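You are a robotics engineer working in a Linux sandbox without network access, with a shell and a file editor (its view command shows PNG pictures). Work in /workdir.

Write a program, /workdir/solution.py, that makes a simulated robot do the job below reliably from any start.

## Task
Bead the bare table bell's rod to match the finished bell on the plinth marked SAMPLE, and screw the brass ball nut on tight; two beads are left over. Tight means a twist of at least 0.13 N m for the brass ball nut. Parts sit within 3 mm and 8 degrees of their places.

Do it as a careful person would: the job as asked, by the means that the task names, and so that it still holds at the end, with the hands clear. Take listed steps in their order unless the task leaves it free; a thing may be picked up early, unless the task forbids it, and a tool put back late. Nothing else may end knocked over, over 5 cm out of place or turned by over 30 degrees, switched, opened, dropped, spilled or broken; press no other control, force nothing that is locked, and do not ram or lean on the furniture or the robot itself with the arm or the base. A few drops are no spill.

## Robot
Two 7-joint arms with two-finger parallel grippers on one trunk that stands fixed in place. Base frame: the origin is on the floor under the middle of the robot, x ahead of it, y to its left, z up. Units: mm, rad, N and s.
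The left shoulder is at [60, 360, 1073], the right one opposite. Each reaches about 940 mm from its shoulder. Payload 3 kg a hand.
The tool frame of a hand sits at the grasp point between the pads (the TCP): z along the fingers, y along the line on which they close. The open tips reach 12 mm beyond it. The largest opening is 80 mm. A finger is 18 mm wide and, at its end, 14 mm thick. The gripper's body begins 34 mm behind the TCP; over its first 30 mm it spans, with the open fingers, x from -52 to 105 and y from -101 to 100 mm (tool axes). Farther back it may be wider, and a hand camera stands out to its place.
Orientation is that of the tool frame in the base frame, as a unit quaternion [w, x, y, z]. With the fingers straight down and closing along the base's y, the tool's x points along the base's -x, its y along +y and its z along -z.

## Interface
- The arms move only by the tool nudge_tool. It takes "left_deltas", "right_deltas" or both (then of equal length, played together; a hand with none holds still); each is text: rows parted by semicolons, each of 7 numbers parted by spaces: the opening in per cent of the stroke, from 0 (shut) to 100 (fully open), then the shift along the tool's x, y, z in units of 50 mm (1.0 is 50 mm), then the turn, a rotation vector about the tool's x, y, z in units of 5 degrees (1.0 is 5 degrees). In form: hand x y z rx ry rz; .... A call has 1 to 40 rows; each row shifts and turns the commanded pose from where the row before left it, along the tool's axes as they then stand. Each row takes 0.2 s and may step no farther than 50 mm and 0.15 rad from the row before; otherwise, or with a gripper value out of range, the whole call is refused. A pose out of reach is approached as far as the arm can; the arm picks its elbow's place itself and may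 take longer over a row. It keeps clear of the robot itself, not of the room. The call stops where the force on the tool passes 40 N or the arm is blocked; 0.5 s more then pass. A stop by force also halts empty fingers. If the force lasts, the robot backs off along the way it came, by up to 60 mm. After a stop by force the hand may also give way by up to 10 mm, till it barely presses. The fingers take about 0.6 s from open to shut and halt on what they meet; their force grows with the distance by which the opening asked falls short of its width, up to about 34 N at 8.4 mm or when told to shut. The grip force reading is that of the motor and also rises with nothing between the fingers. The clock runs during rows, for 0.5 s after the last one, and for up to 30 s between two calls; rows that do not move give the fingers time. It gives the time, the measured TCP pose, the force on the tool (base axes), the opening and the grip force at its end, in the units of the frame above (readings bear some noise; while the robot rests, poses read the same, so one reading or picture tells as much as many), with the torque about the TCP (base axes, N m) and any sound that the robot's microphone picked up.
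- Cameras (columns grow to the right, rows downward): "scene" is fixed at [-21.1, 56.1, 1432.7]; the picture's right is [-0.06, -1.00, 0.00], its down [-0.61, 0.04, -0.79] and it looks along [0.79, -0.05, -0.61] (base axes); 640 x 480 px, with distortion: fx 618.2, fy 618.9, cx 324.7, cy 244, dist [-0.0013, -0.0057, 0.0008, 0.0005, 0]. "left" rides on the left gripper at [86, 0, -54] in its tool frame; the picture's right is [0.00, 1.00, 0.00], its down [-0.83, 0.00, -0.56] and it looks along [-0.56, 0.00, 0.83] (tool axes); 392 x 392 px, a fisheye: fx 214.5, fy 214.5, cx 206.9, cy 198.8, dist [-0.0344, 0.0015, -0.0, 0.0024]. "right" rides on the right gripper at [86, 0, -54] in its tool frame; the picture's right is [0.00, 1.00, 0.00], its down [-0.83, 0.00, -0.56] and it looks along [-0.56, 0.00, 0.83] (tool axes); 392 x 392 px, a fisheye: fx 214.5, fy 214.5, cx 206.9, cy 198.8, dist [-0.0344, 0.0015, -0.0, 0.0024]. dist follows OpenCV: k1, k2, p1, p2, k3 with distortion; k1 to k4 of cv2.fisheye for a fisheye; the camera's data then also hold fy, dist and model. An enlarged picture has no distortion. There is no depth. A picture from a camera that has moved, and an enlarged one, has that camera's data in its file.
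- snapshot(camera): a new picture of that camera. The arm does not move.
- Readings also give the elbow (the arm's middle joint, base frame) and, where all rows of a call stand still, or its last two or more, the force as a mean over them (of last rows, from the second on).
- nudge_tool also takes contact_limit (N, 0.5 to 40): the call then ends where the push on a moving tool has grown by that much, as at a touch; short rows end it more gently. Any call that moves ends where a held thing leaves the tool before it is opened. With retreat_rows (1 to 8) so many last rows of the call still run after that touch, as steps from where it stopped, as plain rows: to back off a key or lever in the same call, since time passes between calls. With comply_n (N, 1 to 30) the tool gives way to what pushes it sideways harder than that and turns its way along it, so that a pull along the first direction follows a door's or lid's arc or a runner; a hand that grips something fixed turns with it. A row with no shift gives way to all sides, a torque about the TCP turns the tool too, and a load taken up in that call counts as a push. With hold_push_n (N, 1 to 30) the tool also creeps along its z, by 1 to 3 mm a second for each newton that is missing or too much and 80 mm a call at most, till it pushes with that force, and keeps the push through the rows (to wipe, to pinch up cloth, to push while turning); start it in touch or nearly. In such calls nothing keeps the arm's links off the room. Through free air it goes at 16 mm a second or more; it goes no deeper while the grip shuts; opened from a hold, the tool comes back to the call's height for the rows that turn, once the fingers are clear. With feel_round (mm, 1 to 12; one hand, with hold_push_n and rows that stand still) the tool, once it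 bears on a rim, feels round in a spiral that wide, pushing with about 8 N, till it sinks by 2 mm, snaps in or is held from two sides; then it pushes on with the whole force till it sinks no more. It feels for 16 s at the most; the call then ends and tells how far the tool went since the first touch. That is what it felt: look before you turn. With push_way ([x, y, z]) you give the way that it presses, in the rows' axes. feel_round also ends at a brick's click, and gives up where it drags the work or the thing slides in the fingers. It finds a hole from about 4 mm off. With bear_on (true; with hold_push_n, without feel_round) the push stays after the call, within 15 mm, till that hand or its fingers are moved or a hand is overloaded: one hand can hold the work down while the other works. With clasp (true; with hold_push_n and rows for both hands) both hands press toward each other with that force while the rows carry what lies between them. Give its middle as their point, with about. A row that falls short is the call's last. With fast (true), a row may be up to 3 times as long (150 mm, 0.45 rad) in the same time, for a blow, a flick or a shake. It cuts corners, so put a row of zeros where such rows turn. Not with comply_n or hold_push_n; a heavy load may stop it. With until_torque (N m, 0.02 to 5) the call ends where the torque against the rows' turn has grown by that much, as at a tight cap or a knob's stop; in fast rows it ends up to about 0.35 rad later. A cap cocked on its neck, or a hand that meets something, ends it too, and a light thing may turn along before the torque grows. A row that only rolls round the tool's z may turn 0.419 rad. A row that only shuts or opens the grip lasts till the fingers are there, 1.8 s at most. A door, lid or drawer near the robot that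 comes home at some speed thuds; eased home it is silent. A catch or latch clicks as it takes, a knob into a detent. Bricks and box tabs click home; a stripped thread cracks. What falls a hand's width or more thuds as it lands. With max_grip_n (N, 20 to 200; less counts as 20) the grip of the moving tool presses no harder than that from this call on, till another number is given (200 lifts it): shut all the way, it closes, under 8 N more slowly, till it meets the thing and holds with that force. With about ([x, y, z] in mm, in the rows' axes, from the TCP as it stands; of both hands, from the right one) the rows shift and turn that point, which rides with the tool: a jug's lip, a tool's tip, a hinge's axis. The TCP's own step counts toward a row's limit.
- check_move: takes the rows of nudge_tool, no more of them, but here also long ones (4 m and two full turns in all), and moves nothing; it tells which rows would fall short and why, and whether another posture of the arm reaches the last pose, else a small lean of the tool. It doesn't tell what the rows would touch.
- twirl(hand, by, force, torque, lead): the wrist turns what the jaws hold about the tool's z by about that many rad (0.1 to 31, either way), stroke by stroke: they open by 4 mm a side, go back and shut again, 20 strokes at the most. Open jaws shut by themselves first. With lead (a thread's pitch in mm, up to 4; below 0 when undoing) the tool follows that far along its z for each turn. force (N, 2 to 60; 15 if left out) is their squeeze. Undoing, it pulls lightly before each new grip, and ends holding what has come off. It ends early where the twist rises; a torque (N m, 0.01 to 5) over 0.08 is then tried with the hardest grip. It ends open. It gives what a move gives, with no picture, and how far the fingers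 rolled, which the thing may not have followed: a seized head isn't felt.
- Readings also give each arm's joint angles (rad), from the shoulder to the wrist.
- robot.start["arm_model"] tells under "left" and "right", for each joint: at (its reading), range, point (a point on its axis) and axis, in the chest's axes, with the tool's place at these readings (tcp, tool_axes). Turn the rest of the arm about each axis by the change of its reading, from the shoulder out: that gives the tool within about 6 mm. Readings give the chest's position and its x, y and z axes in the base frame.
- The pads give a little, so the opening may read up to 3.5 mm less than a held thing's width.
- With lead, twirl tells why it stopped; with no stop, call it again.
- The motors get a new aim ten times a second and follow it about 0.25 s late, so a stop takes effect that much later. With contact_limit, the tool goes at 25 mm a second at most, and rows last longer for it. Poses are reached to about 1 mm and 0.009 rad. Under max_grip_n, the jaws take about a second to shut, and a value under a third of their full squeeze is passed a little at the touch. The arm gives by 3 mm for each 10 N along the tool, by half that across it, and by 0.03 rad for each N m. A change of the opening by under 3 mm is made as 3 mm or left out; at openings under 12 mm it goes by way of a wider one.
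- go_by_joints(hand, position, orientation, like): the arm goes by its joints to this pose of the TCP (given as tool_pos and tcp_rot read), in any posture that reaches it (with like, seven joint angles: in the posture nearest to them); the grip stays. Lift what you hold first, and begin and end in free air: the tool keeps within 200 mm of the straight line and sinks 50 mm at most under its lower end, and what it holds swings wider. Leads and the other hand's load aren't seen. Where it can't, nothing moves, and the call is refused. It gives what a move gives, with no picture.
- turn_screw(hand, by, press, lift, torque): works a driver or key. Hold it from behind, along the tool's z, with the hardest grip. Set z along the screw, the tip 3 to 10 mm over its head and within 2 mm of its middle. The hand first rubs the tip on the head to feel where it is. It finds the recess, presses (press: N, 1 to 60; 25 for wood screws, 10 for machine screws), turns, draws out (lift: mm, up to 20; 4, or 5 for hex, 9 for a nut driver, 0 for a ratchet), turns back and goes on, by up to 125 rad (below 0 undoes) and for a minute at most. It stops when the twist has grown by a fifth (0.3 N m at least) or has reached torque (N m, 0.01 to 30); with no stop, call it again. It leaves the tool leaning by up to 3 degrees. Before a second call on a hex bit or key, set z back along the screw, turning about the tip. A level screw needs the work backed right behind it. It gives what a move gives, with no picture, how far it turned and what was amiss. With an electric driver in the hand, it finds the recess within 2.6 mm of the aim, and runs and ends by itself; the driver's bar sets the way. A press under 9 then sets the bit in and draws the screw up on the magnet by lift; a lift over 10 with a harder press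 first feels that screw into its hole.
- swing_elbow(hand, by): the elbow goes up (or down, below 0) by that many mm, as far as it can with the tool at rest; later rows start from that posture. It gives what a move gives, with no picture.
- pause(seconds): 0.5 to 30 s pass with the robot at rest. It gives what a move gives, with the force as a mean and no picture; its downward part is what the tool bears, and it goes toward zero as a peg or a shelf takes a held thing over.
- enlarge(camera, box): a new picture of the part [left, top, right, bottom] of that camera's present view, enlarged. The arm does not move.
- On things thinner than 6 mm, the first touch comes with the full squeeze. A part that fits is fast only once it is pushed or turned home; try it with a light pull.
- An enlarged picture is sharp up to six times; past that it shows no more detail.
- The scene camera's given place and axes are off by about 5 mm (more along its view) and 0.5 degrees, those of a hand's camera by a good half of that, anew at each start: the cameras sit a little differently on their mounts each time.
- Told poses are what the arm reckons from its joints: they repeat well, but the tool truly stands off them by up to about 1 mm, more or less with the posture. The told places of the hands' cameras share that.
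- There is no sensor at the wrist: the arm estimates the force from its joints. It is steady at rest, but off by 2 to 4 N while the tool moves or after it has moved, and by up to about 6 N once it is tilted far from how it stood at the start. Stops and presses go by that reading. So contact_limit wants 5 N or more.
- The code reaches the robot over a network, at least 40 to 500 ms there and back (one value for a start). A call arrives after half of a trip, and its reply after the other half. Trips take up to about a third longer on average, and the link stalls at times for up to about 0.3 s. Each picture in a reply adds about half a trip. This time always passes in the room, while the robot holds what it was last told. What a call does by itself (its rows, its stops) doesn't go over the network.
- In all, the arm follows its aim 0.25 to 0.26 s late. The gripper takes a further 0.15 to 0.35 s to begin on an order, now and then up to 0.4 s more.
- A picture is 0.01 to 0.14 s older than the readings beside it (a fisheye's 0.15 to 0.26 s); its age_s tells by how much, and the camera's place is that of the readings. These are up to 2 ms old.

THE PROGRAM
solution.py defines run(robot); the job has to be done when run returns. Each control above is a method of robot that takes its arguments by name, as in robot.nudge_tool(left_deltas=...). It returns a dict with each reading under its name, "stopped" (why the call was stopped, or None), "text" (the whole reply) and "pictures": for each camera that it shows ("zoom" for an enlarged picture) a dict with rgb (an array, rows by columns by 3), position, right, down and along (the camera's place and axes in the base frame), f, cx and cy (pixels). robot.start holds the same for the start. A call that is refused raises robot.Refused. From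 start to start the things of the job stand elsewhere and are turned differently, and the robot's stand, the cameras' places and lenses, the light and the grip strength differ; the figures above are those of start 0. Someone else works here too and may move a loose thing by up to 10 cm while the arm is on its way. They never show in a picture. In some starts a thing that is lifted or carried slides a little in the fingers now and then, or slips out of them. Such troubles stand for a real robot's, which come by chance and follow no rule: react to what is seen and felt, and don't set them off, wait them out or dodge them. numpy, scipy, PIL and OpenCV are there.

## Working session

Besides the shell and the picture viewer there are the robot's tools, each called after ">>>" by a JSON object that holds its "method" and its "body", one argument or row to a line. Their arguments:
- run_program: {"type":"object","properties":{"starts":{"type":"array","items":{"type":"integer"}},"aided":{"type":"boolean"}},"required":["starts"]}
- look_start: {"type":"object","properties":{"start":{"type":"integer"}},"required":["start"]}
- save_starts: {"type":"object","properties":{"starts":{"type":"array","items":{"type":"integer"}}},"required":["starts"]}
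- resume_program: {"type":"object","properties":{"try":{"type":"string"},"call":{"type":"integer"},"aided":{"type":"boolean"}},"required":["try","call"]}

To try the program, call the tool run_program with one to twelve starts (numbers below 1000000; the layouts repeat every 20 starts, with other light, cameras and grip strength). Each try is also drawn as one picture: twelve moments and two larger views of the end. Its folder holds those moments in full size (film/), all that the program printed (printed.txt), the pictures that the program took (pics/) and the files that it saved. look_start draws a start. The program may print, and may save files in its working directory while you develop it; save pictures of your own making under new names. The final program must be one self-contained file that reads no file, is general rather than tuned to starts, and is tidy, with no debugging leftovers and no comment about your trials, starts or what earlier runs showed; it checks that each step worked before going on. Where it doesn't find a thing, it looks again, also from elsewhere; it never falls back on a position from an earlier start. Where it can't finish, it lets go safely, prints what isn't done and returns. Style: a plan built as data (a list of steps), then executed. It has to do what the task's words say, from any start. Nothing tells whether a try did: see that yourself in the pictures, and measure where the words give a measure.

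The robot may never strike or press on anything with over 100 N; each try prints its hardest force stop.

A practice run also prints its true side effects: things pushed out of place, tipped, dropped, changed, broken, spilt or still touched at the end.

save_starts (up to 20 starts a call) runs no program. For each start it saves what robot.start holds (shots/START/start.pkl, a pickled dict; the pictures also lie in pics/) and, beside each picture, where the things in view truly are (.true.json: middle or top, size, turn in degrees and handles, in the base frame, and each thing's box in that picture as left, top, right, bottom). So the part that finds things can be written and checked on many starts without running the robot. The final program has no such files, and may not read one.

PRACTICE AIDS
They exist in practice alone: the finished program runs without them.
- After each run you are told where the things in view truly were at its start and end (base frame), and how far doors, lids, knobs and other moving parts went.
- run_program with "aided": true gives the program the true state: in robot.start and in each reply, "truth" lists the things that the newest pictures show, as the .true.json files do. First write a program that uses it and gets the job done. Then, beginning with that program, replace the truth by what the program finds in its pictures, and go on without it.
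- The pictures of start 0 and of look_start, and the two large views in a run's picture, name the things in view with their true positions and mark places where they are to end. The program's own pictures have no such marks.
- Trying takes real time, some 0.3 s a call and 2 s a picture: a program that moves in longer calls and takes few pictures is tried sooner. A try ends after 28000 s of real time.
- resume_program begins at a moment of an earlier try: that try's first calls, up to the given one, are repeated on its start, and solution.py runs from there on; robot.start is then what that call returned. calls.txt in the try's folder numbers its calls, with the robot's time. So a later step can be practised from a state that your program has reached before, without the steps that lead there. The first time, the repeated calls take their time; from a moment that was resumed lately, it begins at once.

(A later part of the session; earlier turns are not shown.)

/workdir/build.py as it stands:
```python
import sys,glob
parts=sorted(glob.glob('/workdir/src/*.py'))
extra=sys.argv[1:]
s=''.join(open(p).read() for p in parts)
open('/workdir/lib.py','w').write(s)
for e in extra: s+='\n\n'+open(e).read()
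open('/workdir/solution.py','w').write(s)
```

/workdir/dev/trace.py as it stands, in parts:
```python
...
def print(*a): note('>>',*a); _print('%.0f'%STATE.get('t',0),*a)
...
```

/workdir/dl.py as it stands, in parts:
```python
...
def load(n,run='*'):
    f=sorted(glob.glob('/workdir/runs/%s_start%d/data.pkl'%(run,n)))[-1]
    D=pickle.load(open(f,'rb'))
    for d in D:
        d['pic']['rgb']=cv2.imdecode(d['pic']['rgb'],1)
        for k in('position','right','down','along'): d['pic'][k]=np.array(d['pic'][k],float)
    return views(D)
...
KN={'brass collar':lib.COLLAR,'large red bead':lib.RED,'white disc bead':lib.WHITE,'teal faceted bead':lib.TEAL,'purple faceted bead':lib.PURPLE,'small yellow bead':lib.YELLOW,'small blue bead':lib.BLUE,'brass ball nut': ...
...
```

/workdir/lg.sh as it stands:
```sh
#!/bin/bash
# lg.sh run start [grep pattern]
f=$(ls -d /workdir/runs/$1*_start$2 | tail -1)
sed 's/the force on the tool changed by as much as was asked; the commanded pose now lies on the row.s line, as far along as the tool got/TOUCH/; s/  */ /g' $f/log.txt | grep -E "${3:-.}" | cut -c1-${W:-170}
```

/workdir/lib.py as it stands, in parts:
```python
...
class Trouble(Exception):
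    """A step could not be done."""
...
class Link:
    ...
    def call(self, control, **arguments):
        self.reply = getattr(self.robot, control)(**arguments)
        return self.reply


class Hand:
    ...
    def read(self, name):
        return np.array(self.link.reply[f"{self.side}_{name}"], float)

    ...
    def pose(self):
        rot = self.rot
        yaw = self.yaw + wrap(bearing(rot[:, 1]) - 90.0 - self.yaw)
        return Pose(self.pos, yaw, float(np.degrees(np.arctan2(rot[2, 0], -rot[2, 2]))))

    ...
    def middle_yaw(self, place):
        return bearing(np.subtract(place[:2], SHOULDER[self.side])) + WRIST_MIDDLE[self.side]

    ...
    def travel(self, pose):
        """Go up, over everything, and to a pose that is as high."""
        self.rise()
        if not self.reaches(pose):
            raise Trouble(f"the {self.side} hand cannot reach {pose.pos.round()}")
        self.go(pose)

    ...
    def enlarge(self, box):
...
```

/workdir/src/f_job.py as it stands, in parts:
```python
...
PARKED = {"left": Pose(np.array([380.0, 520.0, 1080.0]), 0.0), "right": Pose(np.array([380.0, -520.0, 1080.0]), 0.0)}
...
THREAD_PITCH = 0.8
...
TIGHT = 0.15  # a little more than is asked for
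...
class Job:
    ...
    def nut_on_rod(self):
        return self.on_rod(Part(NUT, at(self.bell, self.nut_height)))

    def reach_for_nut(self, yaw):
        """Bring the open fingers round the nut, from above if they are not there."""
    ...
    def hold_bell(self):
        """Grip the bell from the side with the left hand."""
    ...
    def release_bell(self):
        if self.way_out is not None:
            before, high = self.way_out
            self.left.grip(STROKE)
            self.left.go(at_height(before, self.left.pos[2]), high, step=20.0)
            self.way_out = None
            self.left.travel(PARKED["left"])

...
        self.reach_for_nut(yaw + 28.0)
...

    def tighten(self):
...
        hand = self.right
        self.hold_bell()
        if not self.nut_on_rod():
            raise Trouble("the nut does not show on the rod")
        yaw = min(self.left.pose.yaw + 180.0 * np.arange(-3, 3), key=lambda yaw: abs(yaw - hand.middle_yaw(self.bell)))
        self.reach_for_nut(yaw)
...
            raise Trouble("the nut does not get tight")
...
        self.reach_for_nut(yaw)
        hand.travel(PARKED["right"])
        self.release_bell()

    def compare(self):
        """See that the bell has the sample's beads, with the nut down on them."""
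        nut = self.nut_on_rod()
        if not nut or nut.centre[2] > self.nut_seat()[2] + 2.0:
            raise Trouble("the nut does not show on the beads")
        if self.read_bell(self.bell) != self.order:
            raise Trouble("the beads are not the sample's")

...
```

```bash
cd /workdir
python3 - <<'E'
def cut(path,a,b,new):
    s=open(path).read(); i=s.index(a); j=s.index(b,i); open(path,'w').write(s[:i]+new+s[j:])
def sub(path,a,b):
    s=open(path).read(); assert s.count(a)==1,(path,a,s.count(a)); open(path,'w').write(s.replace(a,b))
J='src/f_job.py'
cut(J,'    def tighten(','    def compare(','''    def twist(self, yaw, torque):
        """One stroke on the nut, round a yaw that clears the left hand; tells whether it met the torque."""
        self.reach_for_nut(yaw + 28.0)
        reply = self.link.call("twirl", hand="right", by=1.0, force=60.0, torque=torque, lead=THREAD_PITCH)
        return "torque asked for" in (reply["stopped"] or "")

    def tighten(self):
        """Hold the bell and turn the nut till two strokes in a row meet the twist, then a little harder."""
        hand = self.right
        self.hold_bell()
        if not self.nut_on_rod():
            raise Trouble("the nut does not show on the rod")
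        yaw = min(self.left.pose.yaw + 180.0 * np.arange(-3, 3), key=lambda yaw: abs(yaw - hand.middle_yaw(self.bell)))
        self.reach_for_nut(yaw)
        if not any(self.twist(yaw, TIGHT) and self.twist(yaw, TIGHT) for _ in range(40)):
            raise Trouble("the nut does not get tight")
        self.twist(yaw, 1.2 * TIGHT)
        self.reach_for_nut(yaw)
        hand.travel(PARKED["right"])
        self.release_bell()

''')
E
python3 build.py dev/trace.py
cat > t_tr.py <<'E'
"""t_tr.py run start : changes of the true places of the loose parts over the pictures"""
import pickle,glob,sys,numpy as np
from dl import KN
for n in sys.argv[2:]:
    D=pickle.load(open(glob.glob('runs/%s_start%s/data.pkl'%(sys.argv[1],n))[0],'rb')); known={}; out=[]
    for i,d in enumerate(D):
        for t in d['truth'] or []:
            if t['name'] in KN or t['name']=='bare table bell':
                c=np.array(t['centre']); L=known.setdefault(t['name'],[])
                if c[2]>800 and t['name']!='bare table bell': continue
                if not any(np.linalg.norm(c-o)<6 and abs(t['tilt']-k)<10 for o,k in L):
                    if len(L)>=(2 if 'white' in t['name'] else 1) or t['tilt']>5: out.append('#%d %s %s(%d,%d,%d) tilt%d'%(i,d['tag'][:7],t['name'].split()[-2],*c,t['tilt']))
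                    L.append((c,t['tilt']))
    print(n,'; '.join(out))
E
python3 t_tr.py 024 6 7 0 4 8 9; W=150 ./lg.sh 024 7 . | sed -n '/== thread bead 1/,/== thread bead 2/p' | grep -v "bell_peaks" | head -40
```

```text
6 
7 #42 pick brass(549,156,765) tilt0; #177 look_at ball(486,53,778) tilt0
0 #60 look_at red(592,26,779) tilt0; #159 on_rod table(613,-150,835) tilt0
4 
8 #48 pick red(627,163,771) tilt0; #69 look_at red(626,-84,779) tilt0; #156 look_at ball(587,-43,778) tilt0
9 #60 look_at red(574,86,779) tilt0
 111.5 #21 == thread bead 1
 135.1 #27 fit <look_at brass collar c[419.8 64.23 768.59] a[ 0.02 -0.4 0.92] lean23 e0.22 h0.27 
 135.1 #27 fit <look_at yellow bead c[421.15 63.07 766.79] a[-0. -0. 1.] lean0 e0.81 h0.28 
 135.1 #27 fit <look_at ball nut c[421.18 63.01 774.93] a[0. 0. 1.] lean0 e0.21 h0.00 
 167.1 #30 camera_mount <aim_camera [ 1.25 -0.22 -5.12 0.34 0.19 0.11] 
 188.1 #36 fit <look_at brass collar c[617.4 182.54 768.95] a[ 0.33 -0. 0.94] lean19 e0.73 h0.01 
 188.1 #36 fit <look_at yellow bead c[616.48 182.76 772. ] a[ 0.11 -0.75 0.66] lean49 e0.34 h-0.04 
 188.1 #36 fit <look_at ball nut c[616.61 182.49 767. ] a[-0. 0. 1.] lean0 e0.82 h0.00 
 218.2 #42 fit <look_at brass collar c[505.34 222.78 765.14] a[-0.01 0. 1. ] lean0 e0.82 h0.23 
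 218.2 #42 fit <look_at yellow bead c[506.77 223.56 765.93] a[0. 0. 1.] lean0 e0.28 h0.01 
 218.2 #42 fit <look_at ball nut c[505.39 222.79 765.01] a[-0. -0. 1.] lean0 e0.66 h0.00 
 218.2 #42 first_in_reach <pick [8.95, P([505.34 222.78 773.5 ] y210 t0), 32.00] 
 234.4 #43 refine <pick brass collar c[505.34 222.78 764.96] a[0. 0. 1.] lean0 e0.03 h-0.15 
 234.4 #43 >> thread bead 1: the brass collar is no longer where it was
 258.7 #49 fit <look_at brass collar c[618.86 183. 769.46] a[0.28 0.07 0.96] lean17 e0.81 h-0.00 
 258.7 #49 fit <look_at yellow bead c[616.82 182. 769.75] a[-0.01 0.9 0.43] lean65 e0.31 h-0.05 
 258.7 #49 fit <look_at ball nut c[618.25 182.8 767.52] a[-0. -0. 1.] lean0 e0.92 h0.00 
 313.3 #63 find_bells <read_overview [[547.3 -99.4 759.99], [ 558.58 -237.19 785.98]] 
 313.3 #63 sight_parts <read_overview [blue[472. -8. 776.]0.84, red[562. 210. 771.]0.81, gold[618. 182. 766.]0.79, white[592. -25. 771.]0.79, purple[5
 352.4 #69 fit <look_at brass collar c[617.24 182.53 769.71] a[0.33 0.01 0.94] lean19 e0.72 h-0.00 
 352.4 #69 fit <look_at yellow bead c[616.23 182.73 772.72] a[ 0.34 -0.65 0.68] lean47 e0.33 h-0.03 
 352.4 #69 fit <look_at ball nut c[616.47 182.5 767.76] a[-0. -0. 1.] lean0 e0.82 h0.00 
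 385.0 #75 fit <look_at brass collar c[421.8 63.06 772.63] a[ 0.04 0.08 -1. ] lean5 e0.22 h0.28 
 385.0 #75 fit <look_at yellow bead c[421.54 62.63 766.14] a[-0. -0. 1.] lean0 e0.71 h0.28 
 385.0 #75 fit <look_at ball nut c[421.51 62.6 773.04] a[0.71 0.63 0.31] lean72 e0.29 h0.00 
 408.5 #81 fit <look_at brass collar c[549.71 156.04 765.24] a[-0. -0. 1.] lean0 e0.81 h0.24 
 408.5 #81 fit <look_at yellow bead c[551.46 156.76 767.3 ] a[0. 0. 1.] lean0 e0.23 h0.02 
 408.5 #81 fit <look_at ball nut c[549.76 156.07 765.1 ] a[-0. -0. 1.] lean0 e0.66 h0.00 
 408.5 #81 first_in_reach <pick [8.87, P([549.71 156.04 773.5 ] y-59 t0), 32.00] 
 425.4 #82 refine <pick brass collar c[549.7 156.04 765.19] a[-0. 0. 1.] lean0 e0.63 h0.28 
 433.1 #83 refine <pick brass collar c[549.7 156.04 765.17] a[-0. 0. 1.] lean0 e0.71 h0.26 
 435.5 #83 shut right 20.7 37.5 [550.1 155.95 773.63]
 437.3 #84 in_fingers <pick brass collar c[ 0.38 -0.06 8.45] a[ 0. -0. -1.] lean0 e0.78 h0.26 
 463.4 #87 refine <find_rod rod c[546.86 -99.4 910.61] a[-0. 0. 1.] lean0 e0.88 h0.00 
 463.4 #87 find_rod <sight_rod [546.86 -99.4 910.61] 
 463.4 #87 in_fingers <offer brass collar c[ 0.38 -0.06 8.53] a[ 0. -0. -1.] lean0 e0.76 h0.26 
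 474.6 #87 offer <thread 6.40 (26.2s)
 479.6 #88 bell_scores <thread [0.93] 
 496.4 #90 refine <on_rod brass collar c[547.44 -99.64 820.98] a[-0. -0. 1.] lean0 e0.50 h0.16 
 496.4 #90 == thread bead 2
```

>>> {"method": "run_program", "body": {
  "starts": [21,22,23,25,31,32,33,34],
  "aided": true
}}

```text
start 21: the program ran to its end; ended at 323 s after 226 calls; force stops 0; side effects: none; picture: runs/028_start21/film.png
truly, at the start (base frame, mm): bare table bell middle [545.0, -209.0, 835.0], turned -2.0 degrees; brass collar middle [582.0, 65.0, 765.0], turned -33.0 degrees; large red bead middle [676.0, 56.0, 771.0], turned -41.0 degrees; white disc bead middle [478.0, 75.0, 765.0], turned 37.0 degrees; teal faceted bead middle [712.0, -78.0, 770.0], turned -78.0 degrees; white disc bead middle [653.0, -137.0, 773.0], turned -34.0 degrees; small yellow bead middle [521.0, -55.0, 775.0], turned -90.0 degrees; brass ball nut middle [474.0, -85.0, 770.0], turned 40.0 degrees; finished sample bell middle [598.0, -351.0, 868.0], turned -93.0 degrees; small blue bead middle [521.0, -109.0, 775.0], turned -90.0 degrees; purple faceted bead middle [575.0, -1.0, 778.0], turned -90.0 degrees; sample plinth middle [598.0, -351.0, 773.0], turned -93.0 degrees; kitchen scale tare button middle [744.0, -25.0, 779.0], slid to -0.0 (shut 0.0, open 2.0); green bead board middle [575.0, -55.0, 764.0], turned -90.0 degrees; kitchen scale middle [830.0, 30.0, 769.0], turned -90.0 degrees; trinket dish middle [755.0, -125.0, 772.0], turned -90.0 degrees
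truly, at the end (base frame, mm): bare table bell middle [545.0, -209.0, 835.0], turned -2.0 degrees; brass collar middle [582.0, 65.0, 765.0], turned -33.0 degrees; large red bead middle [676.0, 56.0, 771.0], turned -41.0 degrees; white disc bead middle [478.0, 75.0, 765.0], turned 37.0 degrees; teal faceted bead middle [712.0, -78.0, 770.0], turned -78.0 degrees; white disc bead middle [653.0, -137.0, 773.0], turned -34.0 degrees; small yellow bead middle [521.0, -55.0, 775.0], turned -90.0 degrees; brass ball nut middle [474.0, -85.0, 770.0], turned 40.0 degrees; finished sample bell middle [598.0, -351.0, 868.0], turned -93.0 degrees; sample plinth middle [598.0, -351.0, 773.0], turned -93.0 degrees
truly, parts that move: kitchen scale tare button slides from 0 (shut) to 2 (open) mm: -0 at the start, -0 to -0 on the way, -0 at the end
69 The sample has, from the bottom: brass collar, red bead, white disc, teal bead, white disc, yellow bead
137 thread bead 1: something is in the way to the brass collar
177 thread bead 1: something is in the way to the brass collar
214 thread bead 1: something is in the way to the brass collar
248 thread bead 1: something is in the way to the brass collar
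281 thread bead 1: something is in the way to the brass collar
315 thread bead 1: something is in the way to the brass collar
323 Not done: thread bead 1; thread bead 2; thread bead 3; thread bead 4; thread bead 5; thread bead 6; start the nut; run the nut down; tighten the nut; compare the bell with the sample

start 22: the program ran to its end; ended at 1234 s after 843 calls; force stops 0; side effects: none; picture: runs/028_start22/film.png
truly, at the start (base frame, mm): bare table bell middle [424.0, -172.0, 835.0], turned -15.0 degrees; brass collar middle [537.0, -193.0, 765.0], turned 180.0 degrees; large red bead middle [508.0, 149.0, 771.0], turned -26.0 degrees; white disc bead middle [379.0, 126.0, 765.0], turned 150.0 degrees; teal faceted bead middle [586.0, 28.0, 770.0], turned -127.0 degrees; white disc bead middle [564.0, -61.0, 773.0], turned 15.0 degrees; small yellow bead middle [429.0, 8.0, 775.0], turned -91.0 degrees; brass ball nut middle [460.0, 175.0, 770.0], turned -128.0 degrees; finished sample bell middle [500.0, -285.0, 868.0], turned -93.0 degrees; gift tag middle [680.0, -312.0, 760.0], turned 0.0 degrees; sample plinth middle [500.0, -285.0, 773.0], turned -93.0 degrees; trinket dish middle [655.0, -195.0, 772.0], turned -90.0 degrees; purple faceted bead middle [484.0, 61.0, 778.0], turned -91.0 degrees; kitchen scale tare button middle [644.0, 25.0, 779.0], slid to -0.0 (shut 0.0, open 2.0); rubber stamp middle [765.0, -175.0, 799.0], turned 0.0 degrees; green bead board middle [483.0, 7.0, 764.0], turned -91.0 degrees
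truly, at the end (base frame, mm): bare table bell middle [423.0, -171.0, 835.0], turned -22.0 degrees; brass collar middle [423.0, -172.0, 821.0], turned 32.0 degrees; large red bead middle [424.0, -171.0, 837.0], turned 58.0 degrees; white disc bead middle [424.0, -171.0, 883.0], turned -133.0 degrees; teal faceted bead middle [424.0, -171.0, 868.0], turned 0.0 degrees; white disc bead middle [424.0, -171.0, 853.0], turned 115.0 degrees; small yellow bead middle [424.0, -171.0, 895.0], turned -3.0 degrees; brass ball nut middle [423.0, -171.0, 913.0], turned 78.0 degrees; finished sample bell middle [501.0, -286.0, 868.0], turned -93.0 degrees; sample plinth middle [500.0, -285.0, 773.0], turned -93.0 degrees; magnifying glass middle [695.0, -750.0, 959.0], turned -86.0 degrees
truly, parts that move: kitchen scale tare button slides from 0 (shut) to 2 (open) mm: -0 at the start, -0 to -0 on the way, -0 at the end; ink pad lid turns from 0 (shut) to 180 (open) degrees: 180 at the start, 180 to 180 on the way, 180 at the end
72 The sample has, from the bottom: brass collar, red bead, white disc, teal bead, white disc, yellow bead
138 thread bead 1: something is in the way to the brass collar
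169 thread bead 1: something is in the way to the brass collar
200 thread bead 1: something is in the way to the brass collar
239 thread bead 1: the right hand was stopped: stopped in row 1 (right hand): the arm was blocked (hand on something outside); the commanded pose is now the measured one
1234 The bell is beaded and its nut is tight.

start 23: the program ran to its end; ended at 776 s after 540 calls; force stops 0; side effects: bell collar on the floor; picture: runs/028_start23/film.png
truly, at the start (base frame, mm): bare table bell middle [618.0, -58.0, 835.0], turned -80.0 degrees; brass collar middle [492.0, -73.0, 765.0], turned 139.0 degrees; large red bead middle [708.0, 145.0, 772.0], turned -16.0 degrees; white disc bead middle [593.0, 266.0, 765.0], turned -86.0 degrees; teal faceted bead middle [625.0, 109.0, 778.0], turned -159.0 degrees; white disc bead middle [637.0, 65.0, 773.0], turned -94.0 degrees; small yellow bead middle [493.0, -13.0, 767.0], turned 28.0 degrees; brass ball nut middle [732.0, 85.0, 770.0], turned -53.0 degrees; finished sample bell middle [561.0, -178.0, 868.0], turned -79.0 degrees; sample plinth middle [561.0, -178.0, 773.0], turned -79.0 degrees; purple faceted bead middle [591.0, 176.0, 778.0], turned -94.0 degrees; gift tag middle [780.0, -212.0, 760.0], turned 0.0 degrees; green bead board middle [587.0, 122.0, 764.0], turned -94.0 degrees; kitchen scale tare button middle [744.0, 125.0, 779.0], slid to -0.0 (shut 0.0, open 2.0); trinket dish middle [755.0, -95.0, 772.0], turned -90.0 degrees; small blue bead middle [530.0, 72.0, 775.0], turned -94.0 degrees
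truly, at the end (base frame, mm): bare table bell middle [618.0, -58.0, 835.0], turned -80.0 degrees; brass collar middle [187.0, -137.0, 5.0], turned 98.0 degrees; large red bead middle [708.0, 145.0, 772.0], turned -16.0 degrees; white disc bead middle [593.0, 266.0, 765.0], turned -86.0 degrees; teal faceted bead middle [625.0, 109.0, 778.0], turned -159.0 degrees; white disc bead middle [637.0, 65.0, 773.0], turned -94.0 degrees; small yellow bead middle [493.0, -13.0, 767.0], turned 28.0 degrees; brass ball nut middle [732.0, 85.0, 770.0], turned -53.0 degrees; finished sample bell middle [561.0, -178.0, 868.0], turned -79.0 degrees
truly, parts that move: kitchen scale tare button slides from 0 (shut) to 2 (open) mm: -0 at the start, -0 to -0 on the way, -0 at the end
77 The sample has, from the bottom: brass collar, red bead, white disc, teal bead, white disc, yellow bead
142 thread bead 1: the right hand was stopped: stopped in row 9 (right hand): the held thing left the tool; the commanded pose is now the measured one
359 thread bead 1: no brass collar is in sight
512 thread bead 1: no brass collar is in sight
674 thread bead 1: no brass collar is in sight
768 thread bead 1: the right hand cannot reach [ 370.  170. 1050.]
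771 thread bead 1: the right hand cannot reach [ 370.  170. 1050.]
776 Not done: thread bead 1; thread bead 2; thread bead 3; thread bead 4; thread bead 5; thread bead 6; start the nut; run the nut down; tighten the nut; compare the bell with the sample

start 25: the program ran to its end; ended at 1306 s after 913 calls; force stops 0; side effects: none; picture: runs/028_start25/film.png
truly, at the start (base frame, mm): bare table bell middle [675.0, -148.0, 835.0], turned 3.0 degrees; brass collar middle [665.0, 29.0, 773.0], turned -102.0 degrees; large red bead middle [691.0, 133.0, 771.0], turned -160.0 degrees; white disc bead middle [581.0, 153.0, 765.0], turned 10.0 degrees; teal faceted bead middle [742.0, 2.0, 770.0], turned -135.0 degrees; white disc bead middle [679.0, -59.0, 773.0], turned -90.0 degrees; small yellow bead middle [523.0, 21.0, 769.0], turned 146.0 degrees; brass ball nut middle [639.0, 123.0, 770.0], turned 70.0 degrees; finished sample bell middle [606.0, -296.0, 868.0], turned -102.0 degrees; sample plinth middle [606.0, -296.0, 773.0], turned -102.0 degrees; small blue bead middle [571.0, -59.0, 775.0], turned -90.0 degrees; trinket dish middle [805.0, -195.0, 772.0], turned -90.0 degrees; green bead board middle [625.0, -5.0, 764.0], turned -90.0 degrees; purple faceted bead middle [625.0, 49.0, 778.0], turned -90.0 degrees; trinket dish middle [805.0, -75.0, 772.0], turned -90.0 degrees; gift tag middle [830.0, -312.0, 760.0], turned 0.0 degrees
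truly, at the end (base frame, mm): bare table bell middle [678.0, -146.0, 835.0], turned -42.0 degrees; brass collar middle [678.0, -145.0, 821.0], turned 97.0 degrees; large red bead middle [678.0, -145.0, 837.0], turned 158.0 degrees; white disc bead middle [678.0, -145.0, 883.0], turned 51.0 degrees; teal faceted bead middle [678.0, -145.0, 868.0], turned -85.0 degrees; white disc bead middle [678.0, -145.0, 853.0], turned -15.0 degrees; small yellow bead middle [678.0, -146.0, 895.0], turned -46.0 degrees; brass ball nut middle [678.0, -146.0, 913.0], turned -114.0 degrees; finished sample bell middle [606.0, -296.0, 868.0], turned -102.0 degrees; sample plinth middle [606.0, -296.0, 773.0], turned -102.0 degrees
truly, parts that move: kitchen scale tare button slides from 0 (shut) to 2 (open) mm: -0 at the start, -0 to -0 on the way, -0 at the end
68 The sample has, from the bottom: brass collar, red bead, white disc, teal bead, white disc, yellow bead
672 thread bead 6: something is in the way to the yellow bead
707 thread bead 6: something is in the way to the yellow bead
1306 The bell is beaded and its nut is tight.

start 31: the program ran to its end; ended at 1125 s after 863 calls; force stops 0; side effects: none; picture: runs/028_start31/film.png
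truly, at the start (base frame, mm): bare table bell middle [650.0, -73.0, 835.0], turned -73.0 degrees; brass collar middle [559.0, 44.0, 765.0], turned -128.0 degrees; large red bead middle [781.0, 217.0, 771.0], turned 49.0 degrees; white disc bead middle [621.0, 149.0, 773.0], turned -90.0 degrees; teal faceted bead middle [786.0, 121.0, 770.0], turned -68.0 degrees; white disc bead middle [763.0, 25.0, 769.0], turned -99.0 degrees; small yellow bead middle [621.0, 95.0, 775.0], turned -90.0 degrees; brass ball nut middle [685.0, 19.0, 778.0], turned 119.0 degrees; finished sample bell middle [624.0, -194.0, 868.0], turned -92.0 degrees; sample plinth middle [624.0, -194.0, 773.0], turned -92.0 degrees; purple faceted bead middle [675.0, 149.0, 778.0], turned -90.0 degrees; gift tag middle [880.0, -212.0, 760.0], turned 0.0 degrees; small blue bead middle [621.0, 41.0, 775.0], turned -90.0 degrees; trinket dish middle [855.0, -95.0, 772.0], turned -90.0 degrees; green bead board middle [675.0, 95.0, 764.0], turned -90.0 degrees
truly, at the end (base frame, mm): bare table bell middle [650.0, -73.0, 835.0], turned -73.0 degrees; brass collar middle [651.0, -73.0, 821.0], turned -29.0 degrees; large red bead middle [651.0, -72.0, 837.0], turned 130.0 degrees; white disc bead middle [650.0, -72.0, 853.0], turned 5.0 degrees; teal faceted bead middle [650.0, -72.0, 868.0], turned 0.0 degrees; white disc bead middle [764.0, 25.0, 769.0], turned -100.0 degrees; small yellow bead middle [621.0, 94.0, 775.0], turned -90.0 degrees; brass ball nut middle [685.0, 18.0, 778.0], turned 119.0 degrees
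truly, parts that move: kitchen scale tare button slides from 0 (shut) to 2 (open) mm: -0 at the start, -0 to -0 on the way, -0 at the end; top chest drawer slides from 0 (shut) to 343 (open) mm: 0 at the start, 0 to 0 on the way, 0 at the end
74 The sample has, from the bottom: brass collar, red bead, white disc, teal bead, white disc, yellow bead
234 thread bead 2: the red bead is no longer where it was
745 thread bead 5: no white disc is in sight
838 thread bead 5: no white disc is in sight
921 thread bead 5: no white disc is in sight
984 thread bead 5: no white disc is in sight
1041 thread bead 5: no white disc is in sight
1121 thread bead 5: no white disc is in sight
1125 Not done: thread bead 5; thread bead 6; start the nut; run the nut down; tighten the nut; compare the bell with the sample

start 32: the program ran to its end; ended at 748 s after 572 calls; force stops 0; side effects: none; picture: runs/028_start32/film.png
truly, at the start (base frame, mm): bare table bell middle [736.0, -161.0, 835.0], turned -79.0 degrees; brass collar middle [622.0, 148.0, 765.0], turned 21.0 degrees; large red bead middle [712.0, 129.0, 771.0], turned 140.0 degrees; white disc bead middle [568.0, 66.0, 765.0], turned 173.0 degrees; teal faceted bead middle [777.0, 11.0, 770.0], turned 171.0 degrees; white disc bead middle [763.0, -62.0, 770.0], turned 126.0 degrees; small yellow bead middle [621.0, -5.0, 775.0], turned -90.0 degrees; brass ball nut middle [645.0, -214.0, 770.0], turned 26.0 degrees; finished sample bell middle [665.0, -299.0, 868.0], turned -99.0 degrees; sample plinth middle [665.0, -299.0, 773.0], turned -99.0 degrees; purple faceted bead middle [675.0, 49.0, 778.0], turned -90.0 degrees; small blue bead middle [621.0, -59.0, 775.0], turned -90.0 degrees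; green bead board middle [675.0, -5.0, 764.0], turned -90.0 degrees; kitchen scale tare button middle [844.0, 25.0, 779.0], slid to -0.0 (shut 0.0, open 2.0); kitchen scale middle [930.0, 80.0, 769.0], turned -90.0 degrees; trinket dish middle [855.0, -195.0, 772.0], turned -90.0 degrees
truly, at the end (base frame, mm): bare table bell middle [736.0, -161.0, 835.0], turned -79.0 degrees; brass collar middle [736.0, -161.0, 821.0], turned 107.0 degrees; large red bead middle [736.0, -161.0, 837.0], turned 139.0 degrees; white disc bead middle [736.0, -161.0, 853.0], turned -98.0 degrees; teal faceted bead middle [777.0, 11.0, 770.0], turned 171.0 degrees; white disc bead middle [763.0, -62.0, 770.0], turned 126.0 degrees; small yellow bead middle [621.0, -5.0, 775.0], turned -90.0 degrees; brass ball nut middle [645.0, -214.0, 770.0], turned 26.0 degrees; finished sample bell middle [665.0, -299.0, 868.0], turned -99.0 degrees
truly, parts that move: kitchen scale tare button slides from 0 (shut) to 2 (open) mm: -0 at the start, -0 to -0 on the way, -0 at the end
68 The sample has, from the bottom: brass collar, red bead, white disc, teal bead, white disc, yellow bead
477 thread bead 4: no teal bead is in sight
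530 thread bead 4: no teal bead is in sight
583 thread bead 4: no teal bead is in sight
633 thread bead 4: no teal bead is in sight
684 thread bead 4: no teal bead is in sight
738 thread bead 4: no teal bead is in sight
748 Not done: thread bead 4; thread bead 5; thread bead 6; start the nut; run the nut down; tighten the nut; compare the bell with the sample

start 33: the program ran to its end; ended at 1819 s after 1046 calls; force stops 0; side effects: none; picture: runs/028_start33/film.png
truly, at the start (base frame, mm): bare table bell middle [526.0, -7.0, 835.0], turned -19.0 degrees; brass collar middle [608.0, 56.0, 770.0], turned -90.0 degrees; large red bead middle [554.0, 321.0, 771.0], turned 4.0 degrees; white disc bead middle [646.0, 254.0, 765.0], turned -82.0 degrees; teal faceted bead middle [612.0, 147.0, 778.0], turned -90.0 degrees; white disc bead middle [640.0, 95.0, 773.0], turned -135.0 degrees; small yellow bead middle [463.0, 111.0, 769.0], turned 63.0 degrees; brass ball nut middle [626.0, -34.0, 770.0], turned -170.0 degrees; finished sample bell middle [595.0, -130.0, 868.0], turned -104.0 degrees; purple faceted bead middle [575.0, 199.0, 778.0], turned -90.0 degrees; sample plinth middle [595.0, -130.0, 773.0], turned -104.0 degrees; green bead board middle [575.0, 145.0, 764.0], turned -90.0 degrees; small blue bead middle [521.0, 91.0, 775.0], turned -90.0 degrees; kitchen scale tare button middle [744.0, 175.0, 779.0], slid to -0.0 (shut 0.0, open 2.0); trinket dish middle [755.0, -45.0, 772.0], turned -90.0 degrees; gift tag middle [780.0, -162.0, 760.0], turned 0.0 degrees
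truly, at the end (base frame, mm): bare table bell middle [525.0, -9.0, 835.0], turned -79.0 degrees; brass collar middle [525.0, -9.0, 821.0], turned 4.0 degrees; large red bead middle [525.0, -9.0, 837.0], turned -63.0 degrees; white disc bead middle [525.0, -9.0, 883.0], turned -90.0 degrees; teal faceted bead middle [525.0, -9.0, 868.0], turned -44.0 degrees; white disc bead middle [525.0, -9.0, 853.0], turned -83.0 degrees; small yellow bead middle [525.0, -9.0, 895.0], turned 0.0 degrees; brass ball nut middle [525.0, -9.0, 913.0], turned -45.0 degrees; magnifying glass middle [795.0, -600.0, 959.0], turned -86.0 degrees
truly, parts that move: kitchen scale tare button slides from 0 (shut) to 2 (open) mm: -0 at the start, -0 to -0 on the way, -0 at the end
88 The sample has, from the bottom: brass collar, red bead, white disc, teal bead, white disc, yellow bead
168 thread bead 1: the brass collar is no longer where it was
1735 compare the bell with the sample: the beads do not show plainly
1800 compare the bell with the sample: the beads do not show plainly
1819 Not done: compare the bell with the sample

start 34: the program ran to its end; ended at 1084 s after 760 calls; force stops 0; side effects: none; picture: runs/028_start34/film.png
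truly, at the start (base frame, mm): bare table bell middle [469.0, -103.0, 835.0], turned -91.0 degrees; brass collar middle [381.0, -97.0, 765.0], turned 116.0 degrees; large red bead middle [527.0, 166.0, 771.0], turned -46.0 degrees; white disc bead middle [386.0, 95.0, 769.0], turned 129.0 degrees; teal faceted bead middle [522.0, 34.0, 778.0], turned -77.0 degrees; white disc bead middle [574.0, -16.0, 765.0], turned 25.0 degrees; small yellow bead middle [358.0, 41.0, 767.0], turned 35.0 degrees; brass ball nut middle [377.0, -169.0, 770.0], turned 37.0 degrees; finished sample bell middle [518.0, -219.0, 868.0], turned -94.0 degrees; sample plinth middle [518.0, -219.0, 773.0], turned -94.0 degrees; purple faceted bead middle [475.0, 99.0, 778.0], turned -90.0 degrees; kitchen scale tare button middle [644.0, 75.0, 779.0], slid to -0.0 (shut 0.0, open 2.0); trinket dish middle [655.0, -145.0, 772.0], turned -90.0 degrees; kitchen scale middle [730.0, 130.0, 769.0], turned -90.0 degrees; gift tag middle [680.0, -262.0, 760.0], turned 0.0 degrees; bangle middle [810.0, 265.0, 762.0], turned -90.0 degrees
truly, at the end (base frame, mm): bare table bell middle [470.0, -101.0, 835.0], turned -94.0 degrees; brass collar middle [470.0, -101.0, 821.0], turned -166.0 degrees; large red bead middle [470.0, -102.0, 837.0], turned 57.0 degrees; white disc bead middle [470.0, -101.0, 853.0], turned 148.0 degrees; teal faceted bead middle [470.0, -101.0, 868.0], turned 29.0 degrees; white disc bead middle [470.0, -101.0, 883.0], turned 89.0 degrees; small yellow bead middle [470.0, -101.0, 895.0], turned 124.0 degrees; brass ball nut middle [470.0, -101.0, 913.0], turned -108.0 degrees; magnifying glass middle [695.0, -700.0, 959.0], turned -86.0 degrees; finished sample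 bell middle [518.0, -219.0, 868.0], turned -94.0 degrees
truly, parts that move: kitchen scale tare button slides from 0 (shut) to 2 (open) mm: -0 at the start, -0 to -0 on the way, -0 at the end
70 The sample has, from the bottom: brass collar, red bead, white disc, teal bead, white disc, yellow bead
273 thread bead 3: the white disc is no longer where it was
1084 The bell is beaded and its nut is tight.
```

```bash
cd /workdir
python3 t_tr.py 028 21 22 23 25 31 32 33 34; for n in 21 22; do echo "--- $n"; W=200 ./lg.sh 028 $n . | sed -n '/== thread bead 1/,/== thread bead 2/p' | grep -v "bell_peaks\|yellow bead\|ball nut" | head -24; done; W=200 ./lg.sh 028 21 'camera_'
```

```text
21 #0 place_c faceted(712,-78,770) tilt90
22 #0 place_c faceted(586,28,770) tilt90; #115 look_at faceted(491,-39,779) tilt90; #127 look_at faceted(516,-32,778) tilt0
23 #0 place_c red(708,145,772) tilt169; #33 aim_cam brass(187,-137,5) tilt0
25 #0 place_c faceted(742,2,770) tilt180; #0 place_c yellow(523,21,769) tilt73; #60 look_at red(583,8,779) tilt0; #102 look_at faceted(583,7,778) tilt180; #158 look_at yellow(586,-5,777) tilt84; #170 look_at yellow(580,-2,775) tilt0
31 #0 place_c disc(763,25,769) tilt48; #54 pick red(794,303,771) tilt0; #87 look_at red(667,75,779) tilt0; #129 look_at faceted(666,75,778) tilt0
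32 #0 place_c disc(763,-62,770) tilt55; #60 look_at red(673,-15,779) tilt0
33 #0 place_c brass(608,56,770) tilt30; #0 place_c yellow(463,111,769) tilt119; #75 look_at brass(547,144,773) tilt0; #105 look_at red(535,155,779) tilt0; #162 look_at disc(535,154,773) tilt0; #189 look_at yellow(611,121,775) tilt0
34 #0 place_c disc(386,95,769) tilt38; #60 pick disc(602,73,765) tilt0; #73 look_at disc(435,53,773) tilt0
--- 21
 69.2 #18 == thread bead 1
 86.6 #24 fit <look_at brass collar c[521.73 -54.66 772.32] a[0. 0. 1.] lean0 e0.23 h0.28 
 103.0 #30 fit <look_at brass collar c[474.71 -83.5 767.74] a[ 0.09 0.35 -0.93] lean21 e0.58 h-0.01 
 120.1 #36 fit <look_at brass collar c[584.12 65.15 763.46] a[ 0.02 0.02 -1. ] lean2 e0.83 h0.28 
 120.1 #36 first_in_reach <pick [-28.41, P([585.77 67.55 771.45] y235 t-20), 32.00] (1.6s)
 134.4 #37 refine <pick brass collar c[584.12 65.15 762.59] a[ 0.02 0.02 -1. ] lean2 e0.58 h-0.09 
 137.4 #37 STOP nudge_tool stopped in row 9 (right hand): TOUCH [584.6, 67.0, 775.4] [380.8, 520.5, 1079.3] [0.8, -0.6, 0.5] [-0.4, 0.5, 0.3]
 137.4 #37 >> thread bead 1: something is in the way to the brass collar
 154.7 #43 fit <look_at brass collar c[584.28 65.16 763.41] a[ 0.01 0. -1. ] lean1 e0.83 h0.28 
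 154.7 #43 first_in_reach <pick [-30.06, P([586.8 66.6 771.4] y210 t-20), 32.00] 
 173.4 #44 refine <pick brass collar c[584.27 65.17 762.82] a[ 0.01 0. -1. ] lean1 e0.55 h-0.11 
 176.6 #44 STOP nudge_tool stopped in row 10 (right hand): TOUCH [586.6, 66.3, 775.7] [380.8, 520.6, 1079.3] [-0.1, 0.3, 1.4] [-0.4, 0.0, 1.1]
 176.6 #44 >> thread bead 1: something is in the way to the brass collar
 193.3 #50 fit <look_at brass collar c[584.44 65.12 763.32] a[ 0.02 -0. -1. ] lean1 e0.82 h0.28 
 193.3 #50 first_in_reach <pick [-29.68, P([586.6 64.7 771.53] y169 t-15), 32.00] 
 211.0 #51 refine <pick brass collar c[584.44 65.12 762.84] a[ 0.02 -0. -1. ] lean1 e0.60 h-0.16 
 214.2 #51 STOP nudge_tool stopped in row 10 (right hand): TOUCH [586.8, 64.1, 775.2] [380.8, 520.6, 1079.3] [1.6, -1.6, 0.8] [-0.4, -0.4, 0.4]
 214.2 #51 >> thread bead 1: something is in the way to the brass collar
 231.4 #57 fit <look_at brass collar c[584.29 65.17 764.05] a[ 0.02 0. -1. ] lean1 e0.85 h0.28 
 231.4 #57 first_in_reach <pick [-30.59, P([588.52 65.54 771.41] y5 t30), 32.00] 
 244.8 #58 refine <pick brass collar c[584.28 65.16 762.66] a[ 0.02 0. -1. ] lean1 e0.83 h0.28 
 247.8 #58 STOP nudge_tool stopped in row 10 (right hand): TOUCH [588.5, 64.6, 776.3] [380.8, 520.6, 1079.3] [-0.8, -1.4, 3.0] [-1.0, 0.1, 0.7]
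 247.8 #58 >> thread bead 1: something is in the way to the brass collar
 265.1 #64 fit <look_at brass collar c[584.19 65.3 763.25] a[ 0. -0. -1.] lean0 e0.82 h0.28 
--- 22
 72.3 #18 == thread bead 1
 89.0 #24 fit <look_at brass collar c[429.07 8.96 771.31] a[0. 0. 1.] lean0 e0.22 h0.28 
 105.0 #30 fit <look_at brass collar c[459.9 176.11 768.96] a[0.25 0.15 0.96] lean17 e0.75 h-0.01 
 122.6 #36 fit <look_at brass collar c[ 537.3 -192.07 764.8 ] a[-0. 0.01 1. ] lean0 e0.76 h0.23 
 122.6 #36 first_in_reach <pick [8.87, P([ 537.3 -192.07 773.5 ] y214 t0), 32.00] 
 135.9 #37 refine <pick brass collar c[ 537.31 -192.07 765.81] a[0. 0. 1.] lean0 e0.69 h0.28 
 138.1 #37 STOP nudge_tool stopped in row 8 (right hand): the arm was blocked (hand on something outside); the commanded pose is now the measured one [539.4, -192.3, 788.6] [379.9, 520.6, 1078.5] [0.7
 138.1 #37 >> thread bead 1: something is in the way to the brass collar
 154.8 #43 fit <look_at brass collar c[ 537.43 -192.22 764.9 ] a[0. 0.01 1. ] lean1 e0.74 h0.28 
 154.8 #43 first_in_reach <pick [8.92, P([ 537.43 -192.22 773.5 ] y-63 t0), 32.00] 
 166.6 #44 refine <pick brass collar c[ 537.43 -192.22 765.39] a[-0. 0. 1.] lean0 e0.71 h0.28 
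 169.2 #44 STOP nudge_tool stopped in row 10 (right hand): the arm was blocked (hand on something outside); the commanded pose is now the measured one [542.0, -193.2, 783.9] [380.2, 520.6, 1078.5] [0.
 169.2 #44 >> thread bead 1: something is in the way to the brass collar
 185.0 #50 fit <look_at brass collar c[ 537.24 -192.14 765.31] a[0. 0.01 1. ] lean1 e0.77 h0.28 
 185.0 #50 first_in_reach <pick [4.78, P([ 535.18 -193.55 773.5 ] y214 t0), 32.00] 
 197.3 #51 refine <pick brass collar c[ 537.24 -192.13 765.28] a[0. 0. 1.] lean0 e0.69 h0.28 
 199.8 #51 STOP nudge_tool stopped in row 9 (right hand): the arm was blocked; the commanded pose is now the measured one [535.3, -192.7, 778.7] [380.2, 520.5, 1078.5] [1.1, 0.5, -0.5] [-0.2, -0.3, 0.
 199.8 #51 >> thread bead 1: something is in the way to the brass collar
 216.4 #57 fit <look_at brass collar c[ 537.39 -192.24 764.59] a[-0. 0.02 1. ] lean1 e0.75 h0.28 
 216.4 #57 first_in_reach <pick [3.91, P([ 539.46 -190.83 773.5 ] y214 t0), 32.00] 
 235.1 #58 refine <pick brass collar c[ 537.39 -192.23 765.77] a[0. 0. 1.] lean0 e0.70 h0.28 
 239.0 #58 STOP nudge_tool stopped in row 1 (right hand): the arm was blocked (hand on something outside); the commanded pose is now the measured one [541.1, -190.4, 776.1] [380.2, 520.8, 1078.7] [0.2
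 239.0 #58 >> thread bead 1: the right hand was stopped: stopped in row 1 (right hand): the arm was blocked (hand on something outside); the commanded pose is now the measured one
 255.4 #64 fit <look_at brass collar c[ 537.18 -192.47 765.1 ] a[-0. 0. 1.] lean0 e0.75 h0.28 
 0.0 #2 camera_shift <place_camera [-1.54 2.75 1.58] 
 3.7 #4 camera_shift <place_camera [-0.7 0.39 1.05] 
 45.0 #15 camera_mount <aim_camera [-0.69 0.65 0.93 0.17 -0.06 -0.11] 
```

```bash
cd /workdir && W=220 ./lg.sh 028 23 . | sed -n '/== thread bead 1/,/== thread bead 2/p' | grep -v "bell_peaks\|yellow bead\|ball nut" | head -14; echo; W=200 ./lg.sh 028 25 . | sed -n '/== thread bead 6/,/== start/p' | grep -v "bell_peaks\|collar\|ball nut" | head -24; echo;  W=200 ./lg.sh 028 33 . | sed -n '/== compare/,$p' | grep -v "bell_peaks\|sight_parts"; for n in 21 22 23 25 31 32 33 34; do ./lg.sh 028 $n 'shut right' | head -1; done
```

```text
 77.3 #18 == thread bead 1
 95.9 #24 fit <look_at brass collar c[493.67 -14.66 767.32] a[-0.05 0.5 0.87] lean30 e0.16 h0.25 
 113.8 #30 fit <look_at brass collar c[492.23 -72.93 766.85] a[-0.01 0.01 1. ] lean1 e0.80 h0.28 
 113.8 #30 first_in_reach <pick [8.88, P([492.23 -72.93 773.5 ] y154 t0), 32.00] 
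 128.3 #31 refine <pick brass collar c[492.23 -72.93 765.5 ] a[ 0. -0. 1.] lean0 e0.71 h0.28 
 136.3 #32 refine <pick brass collar c[492.24 -72.92 765.31] a[ 0. -0. 1.] lean0 e0.80 h0.25 
 137.7 #32 shut right 20.5 31.3 [492.04 -72.86 773.65]
 139.2 #33 in_fingers <pick brass collar c[ 0.16 -0. 8.34] a[ 0.01 0. -1. ] lean0 e0.85 h0.25 
 142.0 #33 STOP nudge_tool stopped in row 9 (right hand): the held thing left the tool; the commanded pose is now the measured one [492.0, -73.9, 972.1] [380.5, 519.6, 1079.3] [0.4, 0.7, 1.6] [0.9, -0.7, -1.7]
 142.0 #33 SOUND ['heard: thud']
 142.0 #33 >> thread bead 1: the right hand was stopped: stopped in row 9 (right hand): the held thing left the tool; the commanded pose is now the measured one
 143.1 #33 SOUND ['heard: thud, thud']
 165.6 #36 camera_mount <aim_camera [-0.96 2.51 1.83 0.17 -0.16 -0.02] 
 182.2 #42 fit <look_at brass collar c[732.59 84.92 768.76] a[0.27 0.06 0.96] lean16 e0.71 h-0.02 

 640.6 #132 == thread bead 6
 655.8 #138 fit <look_at yellow bead c[522.56 21.75 766.2 ] a[-0.61 -0.73 0.31] lean72 e0.81 h0.12 
 655.8 #138 first_in_reach <pick [-9.77, P([520.68 19.53 774.19] y50 t-20), 28.60] 
 669.0 #139 refine <pick yellow bead c[522.57 21.75 768.35] a[-0.61 -0.73 0.31] lean72 e0.54 h-0.09 
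 671.8 #139 STOP nudge_tool stopped in row 10 (right hand): TOUCH [521.0, 19.0, 780.7] [378.0, 520.3, 1076.1] [0.1, 0.2, 0.6] [-0.6, -4.5, -0.1]
 671.8 #139 >> thread bead 6: something is in the way to the yellow bead
 689.1 #145 fit <look_at yellow bead c[522.66 21.7 766.2 ] a[-0.62 -0.72 0.3 ] lean72 e0.84 h0.13 
 689.1 #145 first_in_reach <pick [-12.57, P([522.66 21.7 773.7 ] y49 t0), 28.60] 
 704.0 #146 refine <pick yellow bead c[522.66 21.7 768.02] a[-0.62 -0.72 0.3 ] lean72 e0.84 h0.28 
 706.9 #146 STOP nudge_tool stopped in row 10 (right hand): TOUCH [522.8, 21.4, 779.6] [378.0, 520.3, 1076.1] [-0.5, -0.2, 0.0] [0.7, -2.5, 0.5]
 706.9 #146 >> thread bead 6: something is in the way to the yellow bead
 724.1 #152 fit <look_at yellow bead c[522.62 21.67 766.42] a[-0.62 -0.72 0.3 ] lean72 e0.85 h0.13 
 724.1 #152 first_in_reach <pick [-13.64, P([522.62 21.67 773.92] y175 t0), 29.30] 
 735.7 #153 refine <pick yellow bead c[522.62 21.66 768.57] a[-0.62 -0.72 0.3 ] lean72 e0.69 h0.00 
 741.5 #154 refine <pick yellow bead c[522.62 21.66 768.34] a[-0.62 -0.72 0.3 ] lean72 e0.72 h0.00 
 742.7 #154 shut right 18.1 29.7 [522.67 21.61 774.17]
 744.1 #155 in_fingers <pick yellow bead c[ 0.03 -0.14 5.95] a[-0.54 0.78 -0.31] lean72 e0.88 h0.00 
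 759.8 #158 first_in_reach <stand_up P([581.57 -1.34 783.85] y-41 t-20) 
 789.0 #164 fit <look_at yellow bead c[586.35 -3.64 775.24] a[0.97 0.22 0.08] lean85 e0.87 h0.05 
 789.0 #164 first_in_reach <pick [3.70, P([588.5 -3.15 783.45] y193 t-15), 28.60] 
 800.0 #165 refine <pick yellow bead c[586.35 -3.64 776.51] a[0.97 0.22 0.08] lean85 e0.91 h0.22 
 804.0 #166 refine <pick yellow bead c[586.35 -3.64 775.85] a[0.97 0.22 0.08] lean85 e0.81 h-0.49 
 805.3 #166 shut right 16.6 29.8 [588.62 -3.33 783.74]
 806.6 #167 in_fingers <pick yellow bead c[-0.22 -0.24 8.21] a[ 0.94 0. -0.33] lean71 e0.90 h-0.52 

1680.4 #248 == compare the bell with the sample
1693.8 #250 refine <on_rod ball nut c[524.65 -8.86 911.89] a[0. 0. 1.] lean0 e0.85 h0.00 
1711.7 #253 read_beads <read_bell [[brass collar, red bead, white disc, teal bead, white disc, yellow bead], 0.22] 
1735.1 #261 find_bells <read_overview [[524.99 -9.18 759.99], [ 595.06 -130.33 785.99]] 
1735.1 #261 >> compare the bell with the sample: the beads do not show plainly
1758.3 #263 refine <on_rod ball nut c[524.86 -8.96 912.07] a[0. 0. 1.] lean0 e0.82 h0.00 
1775.4 #266 read_beads <read_bell [[brass collar, red bead, white disc, teal bead, white disc, yellow bead], 0.29] 
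1799.7 #274 find_bells <read_overview [[526.4 -9.43 759.99], [ 596.11 -130.57 785.99]] 
1799.7 #274 >> compare the bell with the sample: the beads do not show plainly
1799.7 #274 == take the hands away
1818.6 #274 >> Not done: compare the bell with the sample
 284.6 #66 shut right 20.8 35.2 [ 538.93 -190.72 774.15]
 137.7 #32 shut right 20.5 31.3 [492.04 -72.86 773.65]
 134.5 #38 shut right 20.7 30.1 [665.72 30.1 781.57]
 141.6 #38 shut right 20.6 25.8 [559.43 43.8 773.72]
 138.7 #38 shut right 20.5 30.9 [621.91 148.39 773.74]
 319.0 #71 shut right 21.0 31.9 [609.07 52.36 776.17]
 124.8 #32 shut right 21.0 23.8 [380.73 -97.46 773.66]
```

```bash
cd /workdir && grep -E " (138.1|169.2|284.6) s" runs/028_start22/calls.txt; ./lg.sh 028 22 'first_in_reach <pick' | sed -n 5p; cat > dev/pose.py <<'E'
def run(robot):
    z=robot.snapshot(camera='scene')
    for k in('right_tool_pos','right_tcp_rot','right_joint angles','right_elbow'): print(k,z.get(k))
    robot.enlarge(camera='scene',box=[340,120,640,420])
E
python3 build.py dev/pose.py; python3 - <<'E'
import pickle,numpy as np
s=pickle.load(open('/workdir/shots/2/start.pkl','rb')); m=s['arm_model']
for h in('left','right'):
    print(h,{k:v for k,v in m[h].items() if k!='joints'})
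    for j in m[h]['joints']: print('  ',j)
E
```

```text
104 138.1 s nudge_tool
127 169.2 s nudge_tool
205 284.6 s nudge_tool
 255.4 #64 first_in_reach <pick [3.28, P([ 539.24 -191.06 773.5 ] y214 t0), 32.00] 
left {'at': [0.20368, 0.00942, 0.08238, 2.12878, -0.00087, 1.00426, 0.28746], 'range': [[-2.86234, 2.86234], [-1.72788, 1.72788], [-2.86234, 2.86234], [0.10472, 3.03687], [-2.86234, 2.86234], [-0.57596, 3.12414], [-3.64774, 2.07694]], 'point': [[60.0, 360.0, 0.0], [60.0, 360.0, 0.0], [62.9, 359.4, 316.0], [142.1, 336.1, 315.2], [495.2, 232.2, 178.4], [495.2, 232.2, 178.4], [579.6, 207.3, 71.3]], 'axis': [[0.0, 0.0, -1.0], [0.2023, 0.9793, 0.0], [-0.0092, 0.0019, -1.0], [0.2821, 0.9594, -0.0008], [-0.8089, 0.2383, 0.5375], [0.2825, 0.9593, -0.0001], [0.0009, -0.0002, 1.0]], 'slides': [False, False, False, False, False, False, False], 'tcp': [579.5, 207.3, -28.7], 'tool_axes': [[-1.0, -0.001, 0.0009], [-0.001, 1.0, 0.0002], [-0.0009, 0.0002, -1.0]]}Traceback (most recent call last):
  File "<stdin>", line 5, in <module>
KeyError: 'joints'
```

```bash
cd /workdir && tail -8 solution.py
```

```text
    carry_out(job, Step("take the hands away", Job.park, (), 3), errors)
    print("Not done: " + "; ".join(step.name for step in undone) if undone else "The bell is beaded and its nut is tight.")


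def run(robot):
    z=robot.snapshot(camera='scene')
    for k in('right_tool_pos','right_tcp_rot','right_joint angles','right_elbow'): print(k,z.get(k))
    robot.enlarge(camera='scene',box=[340,120,640,420])
```

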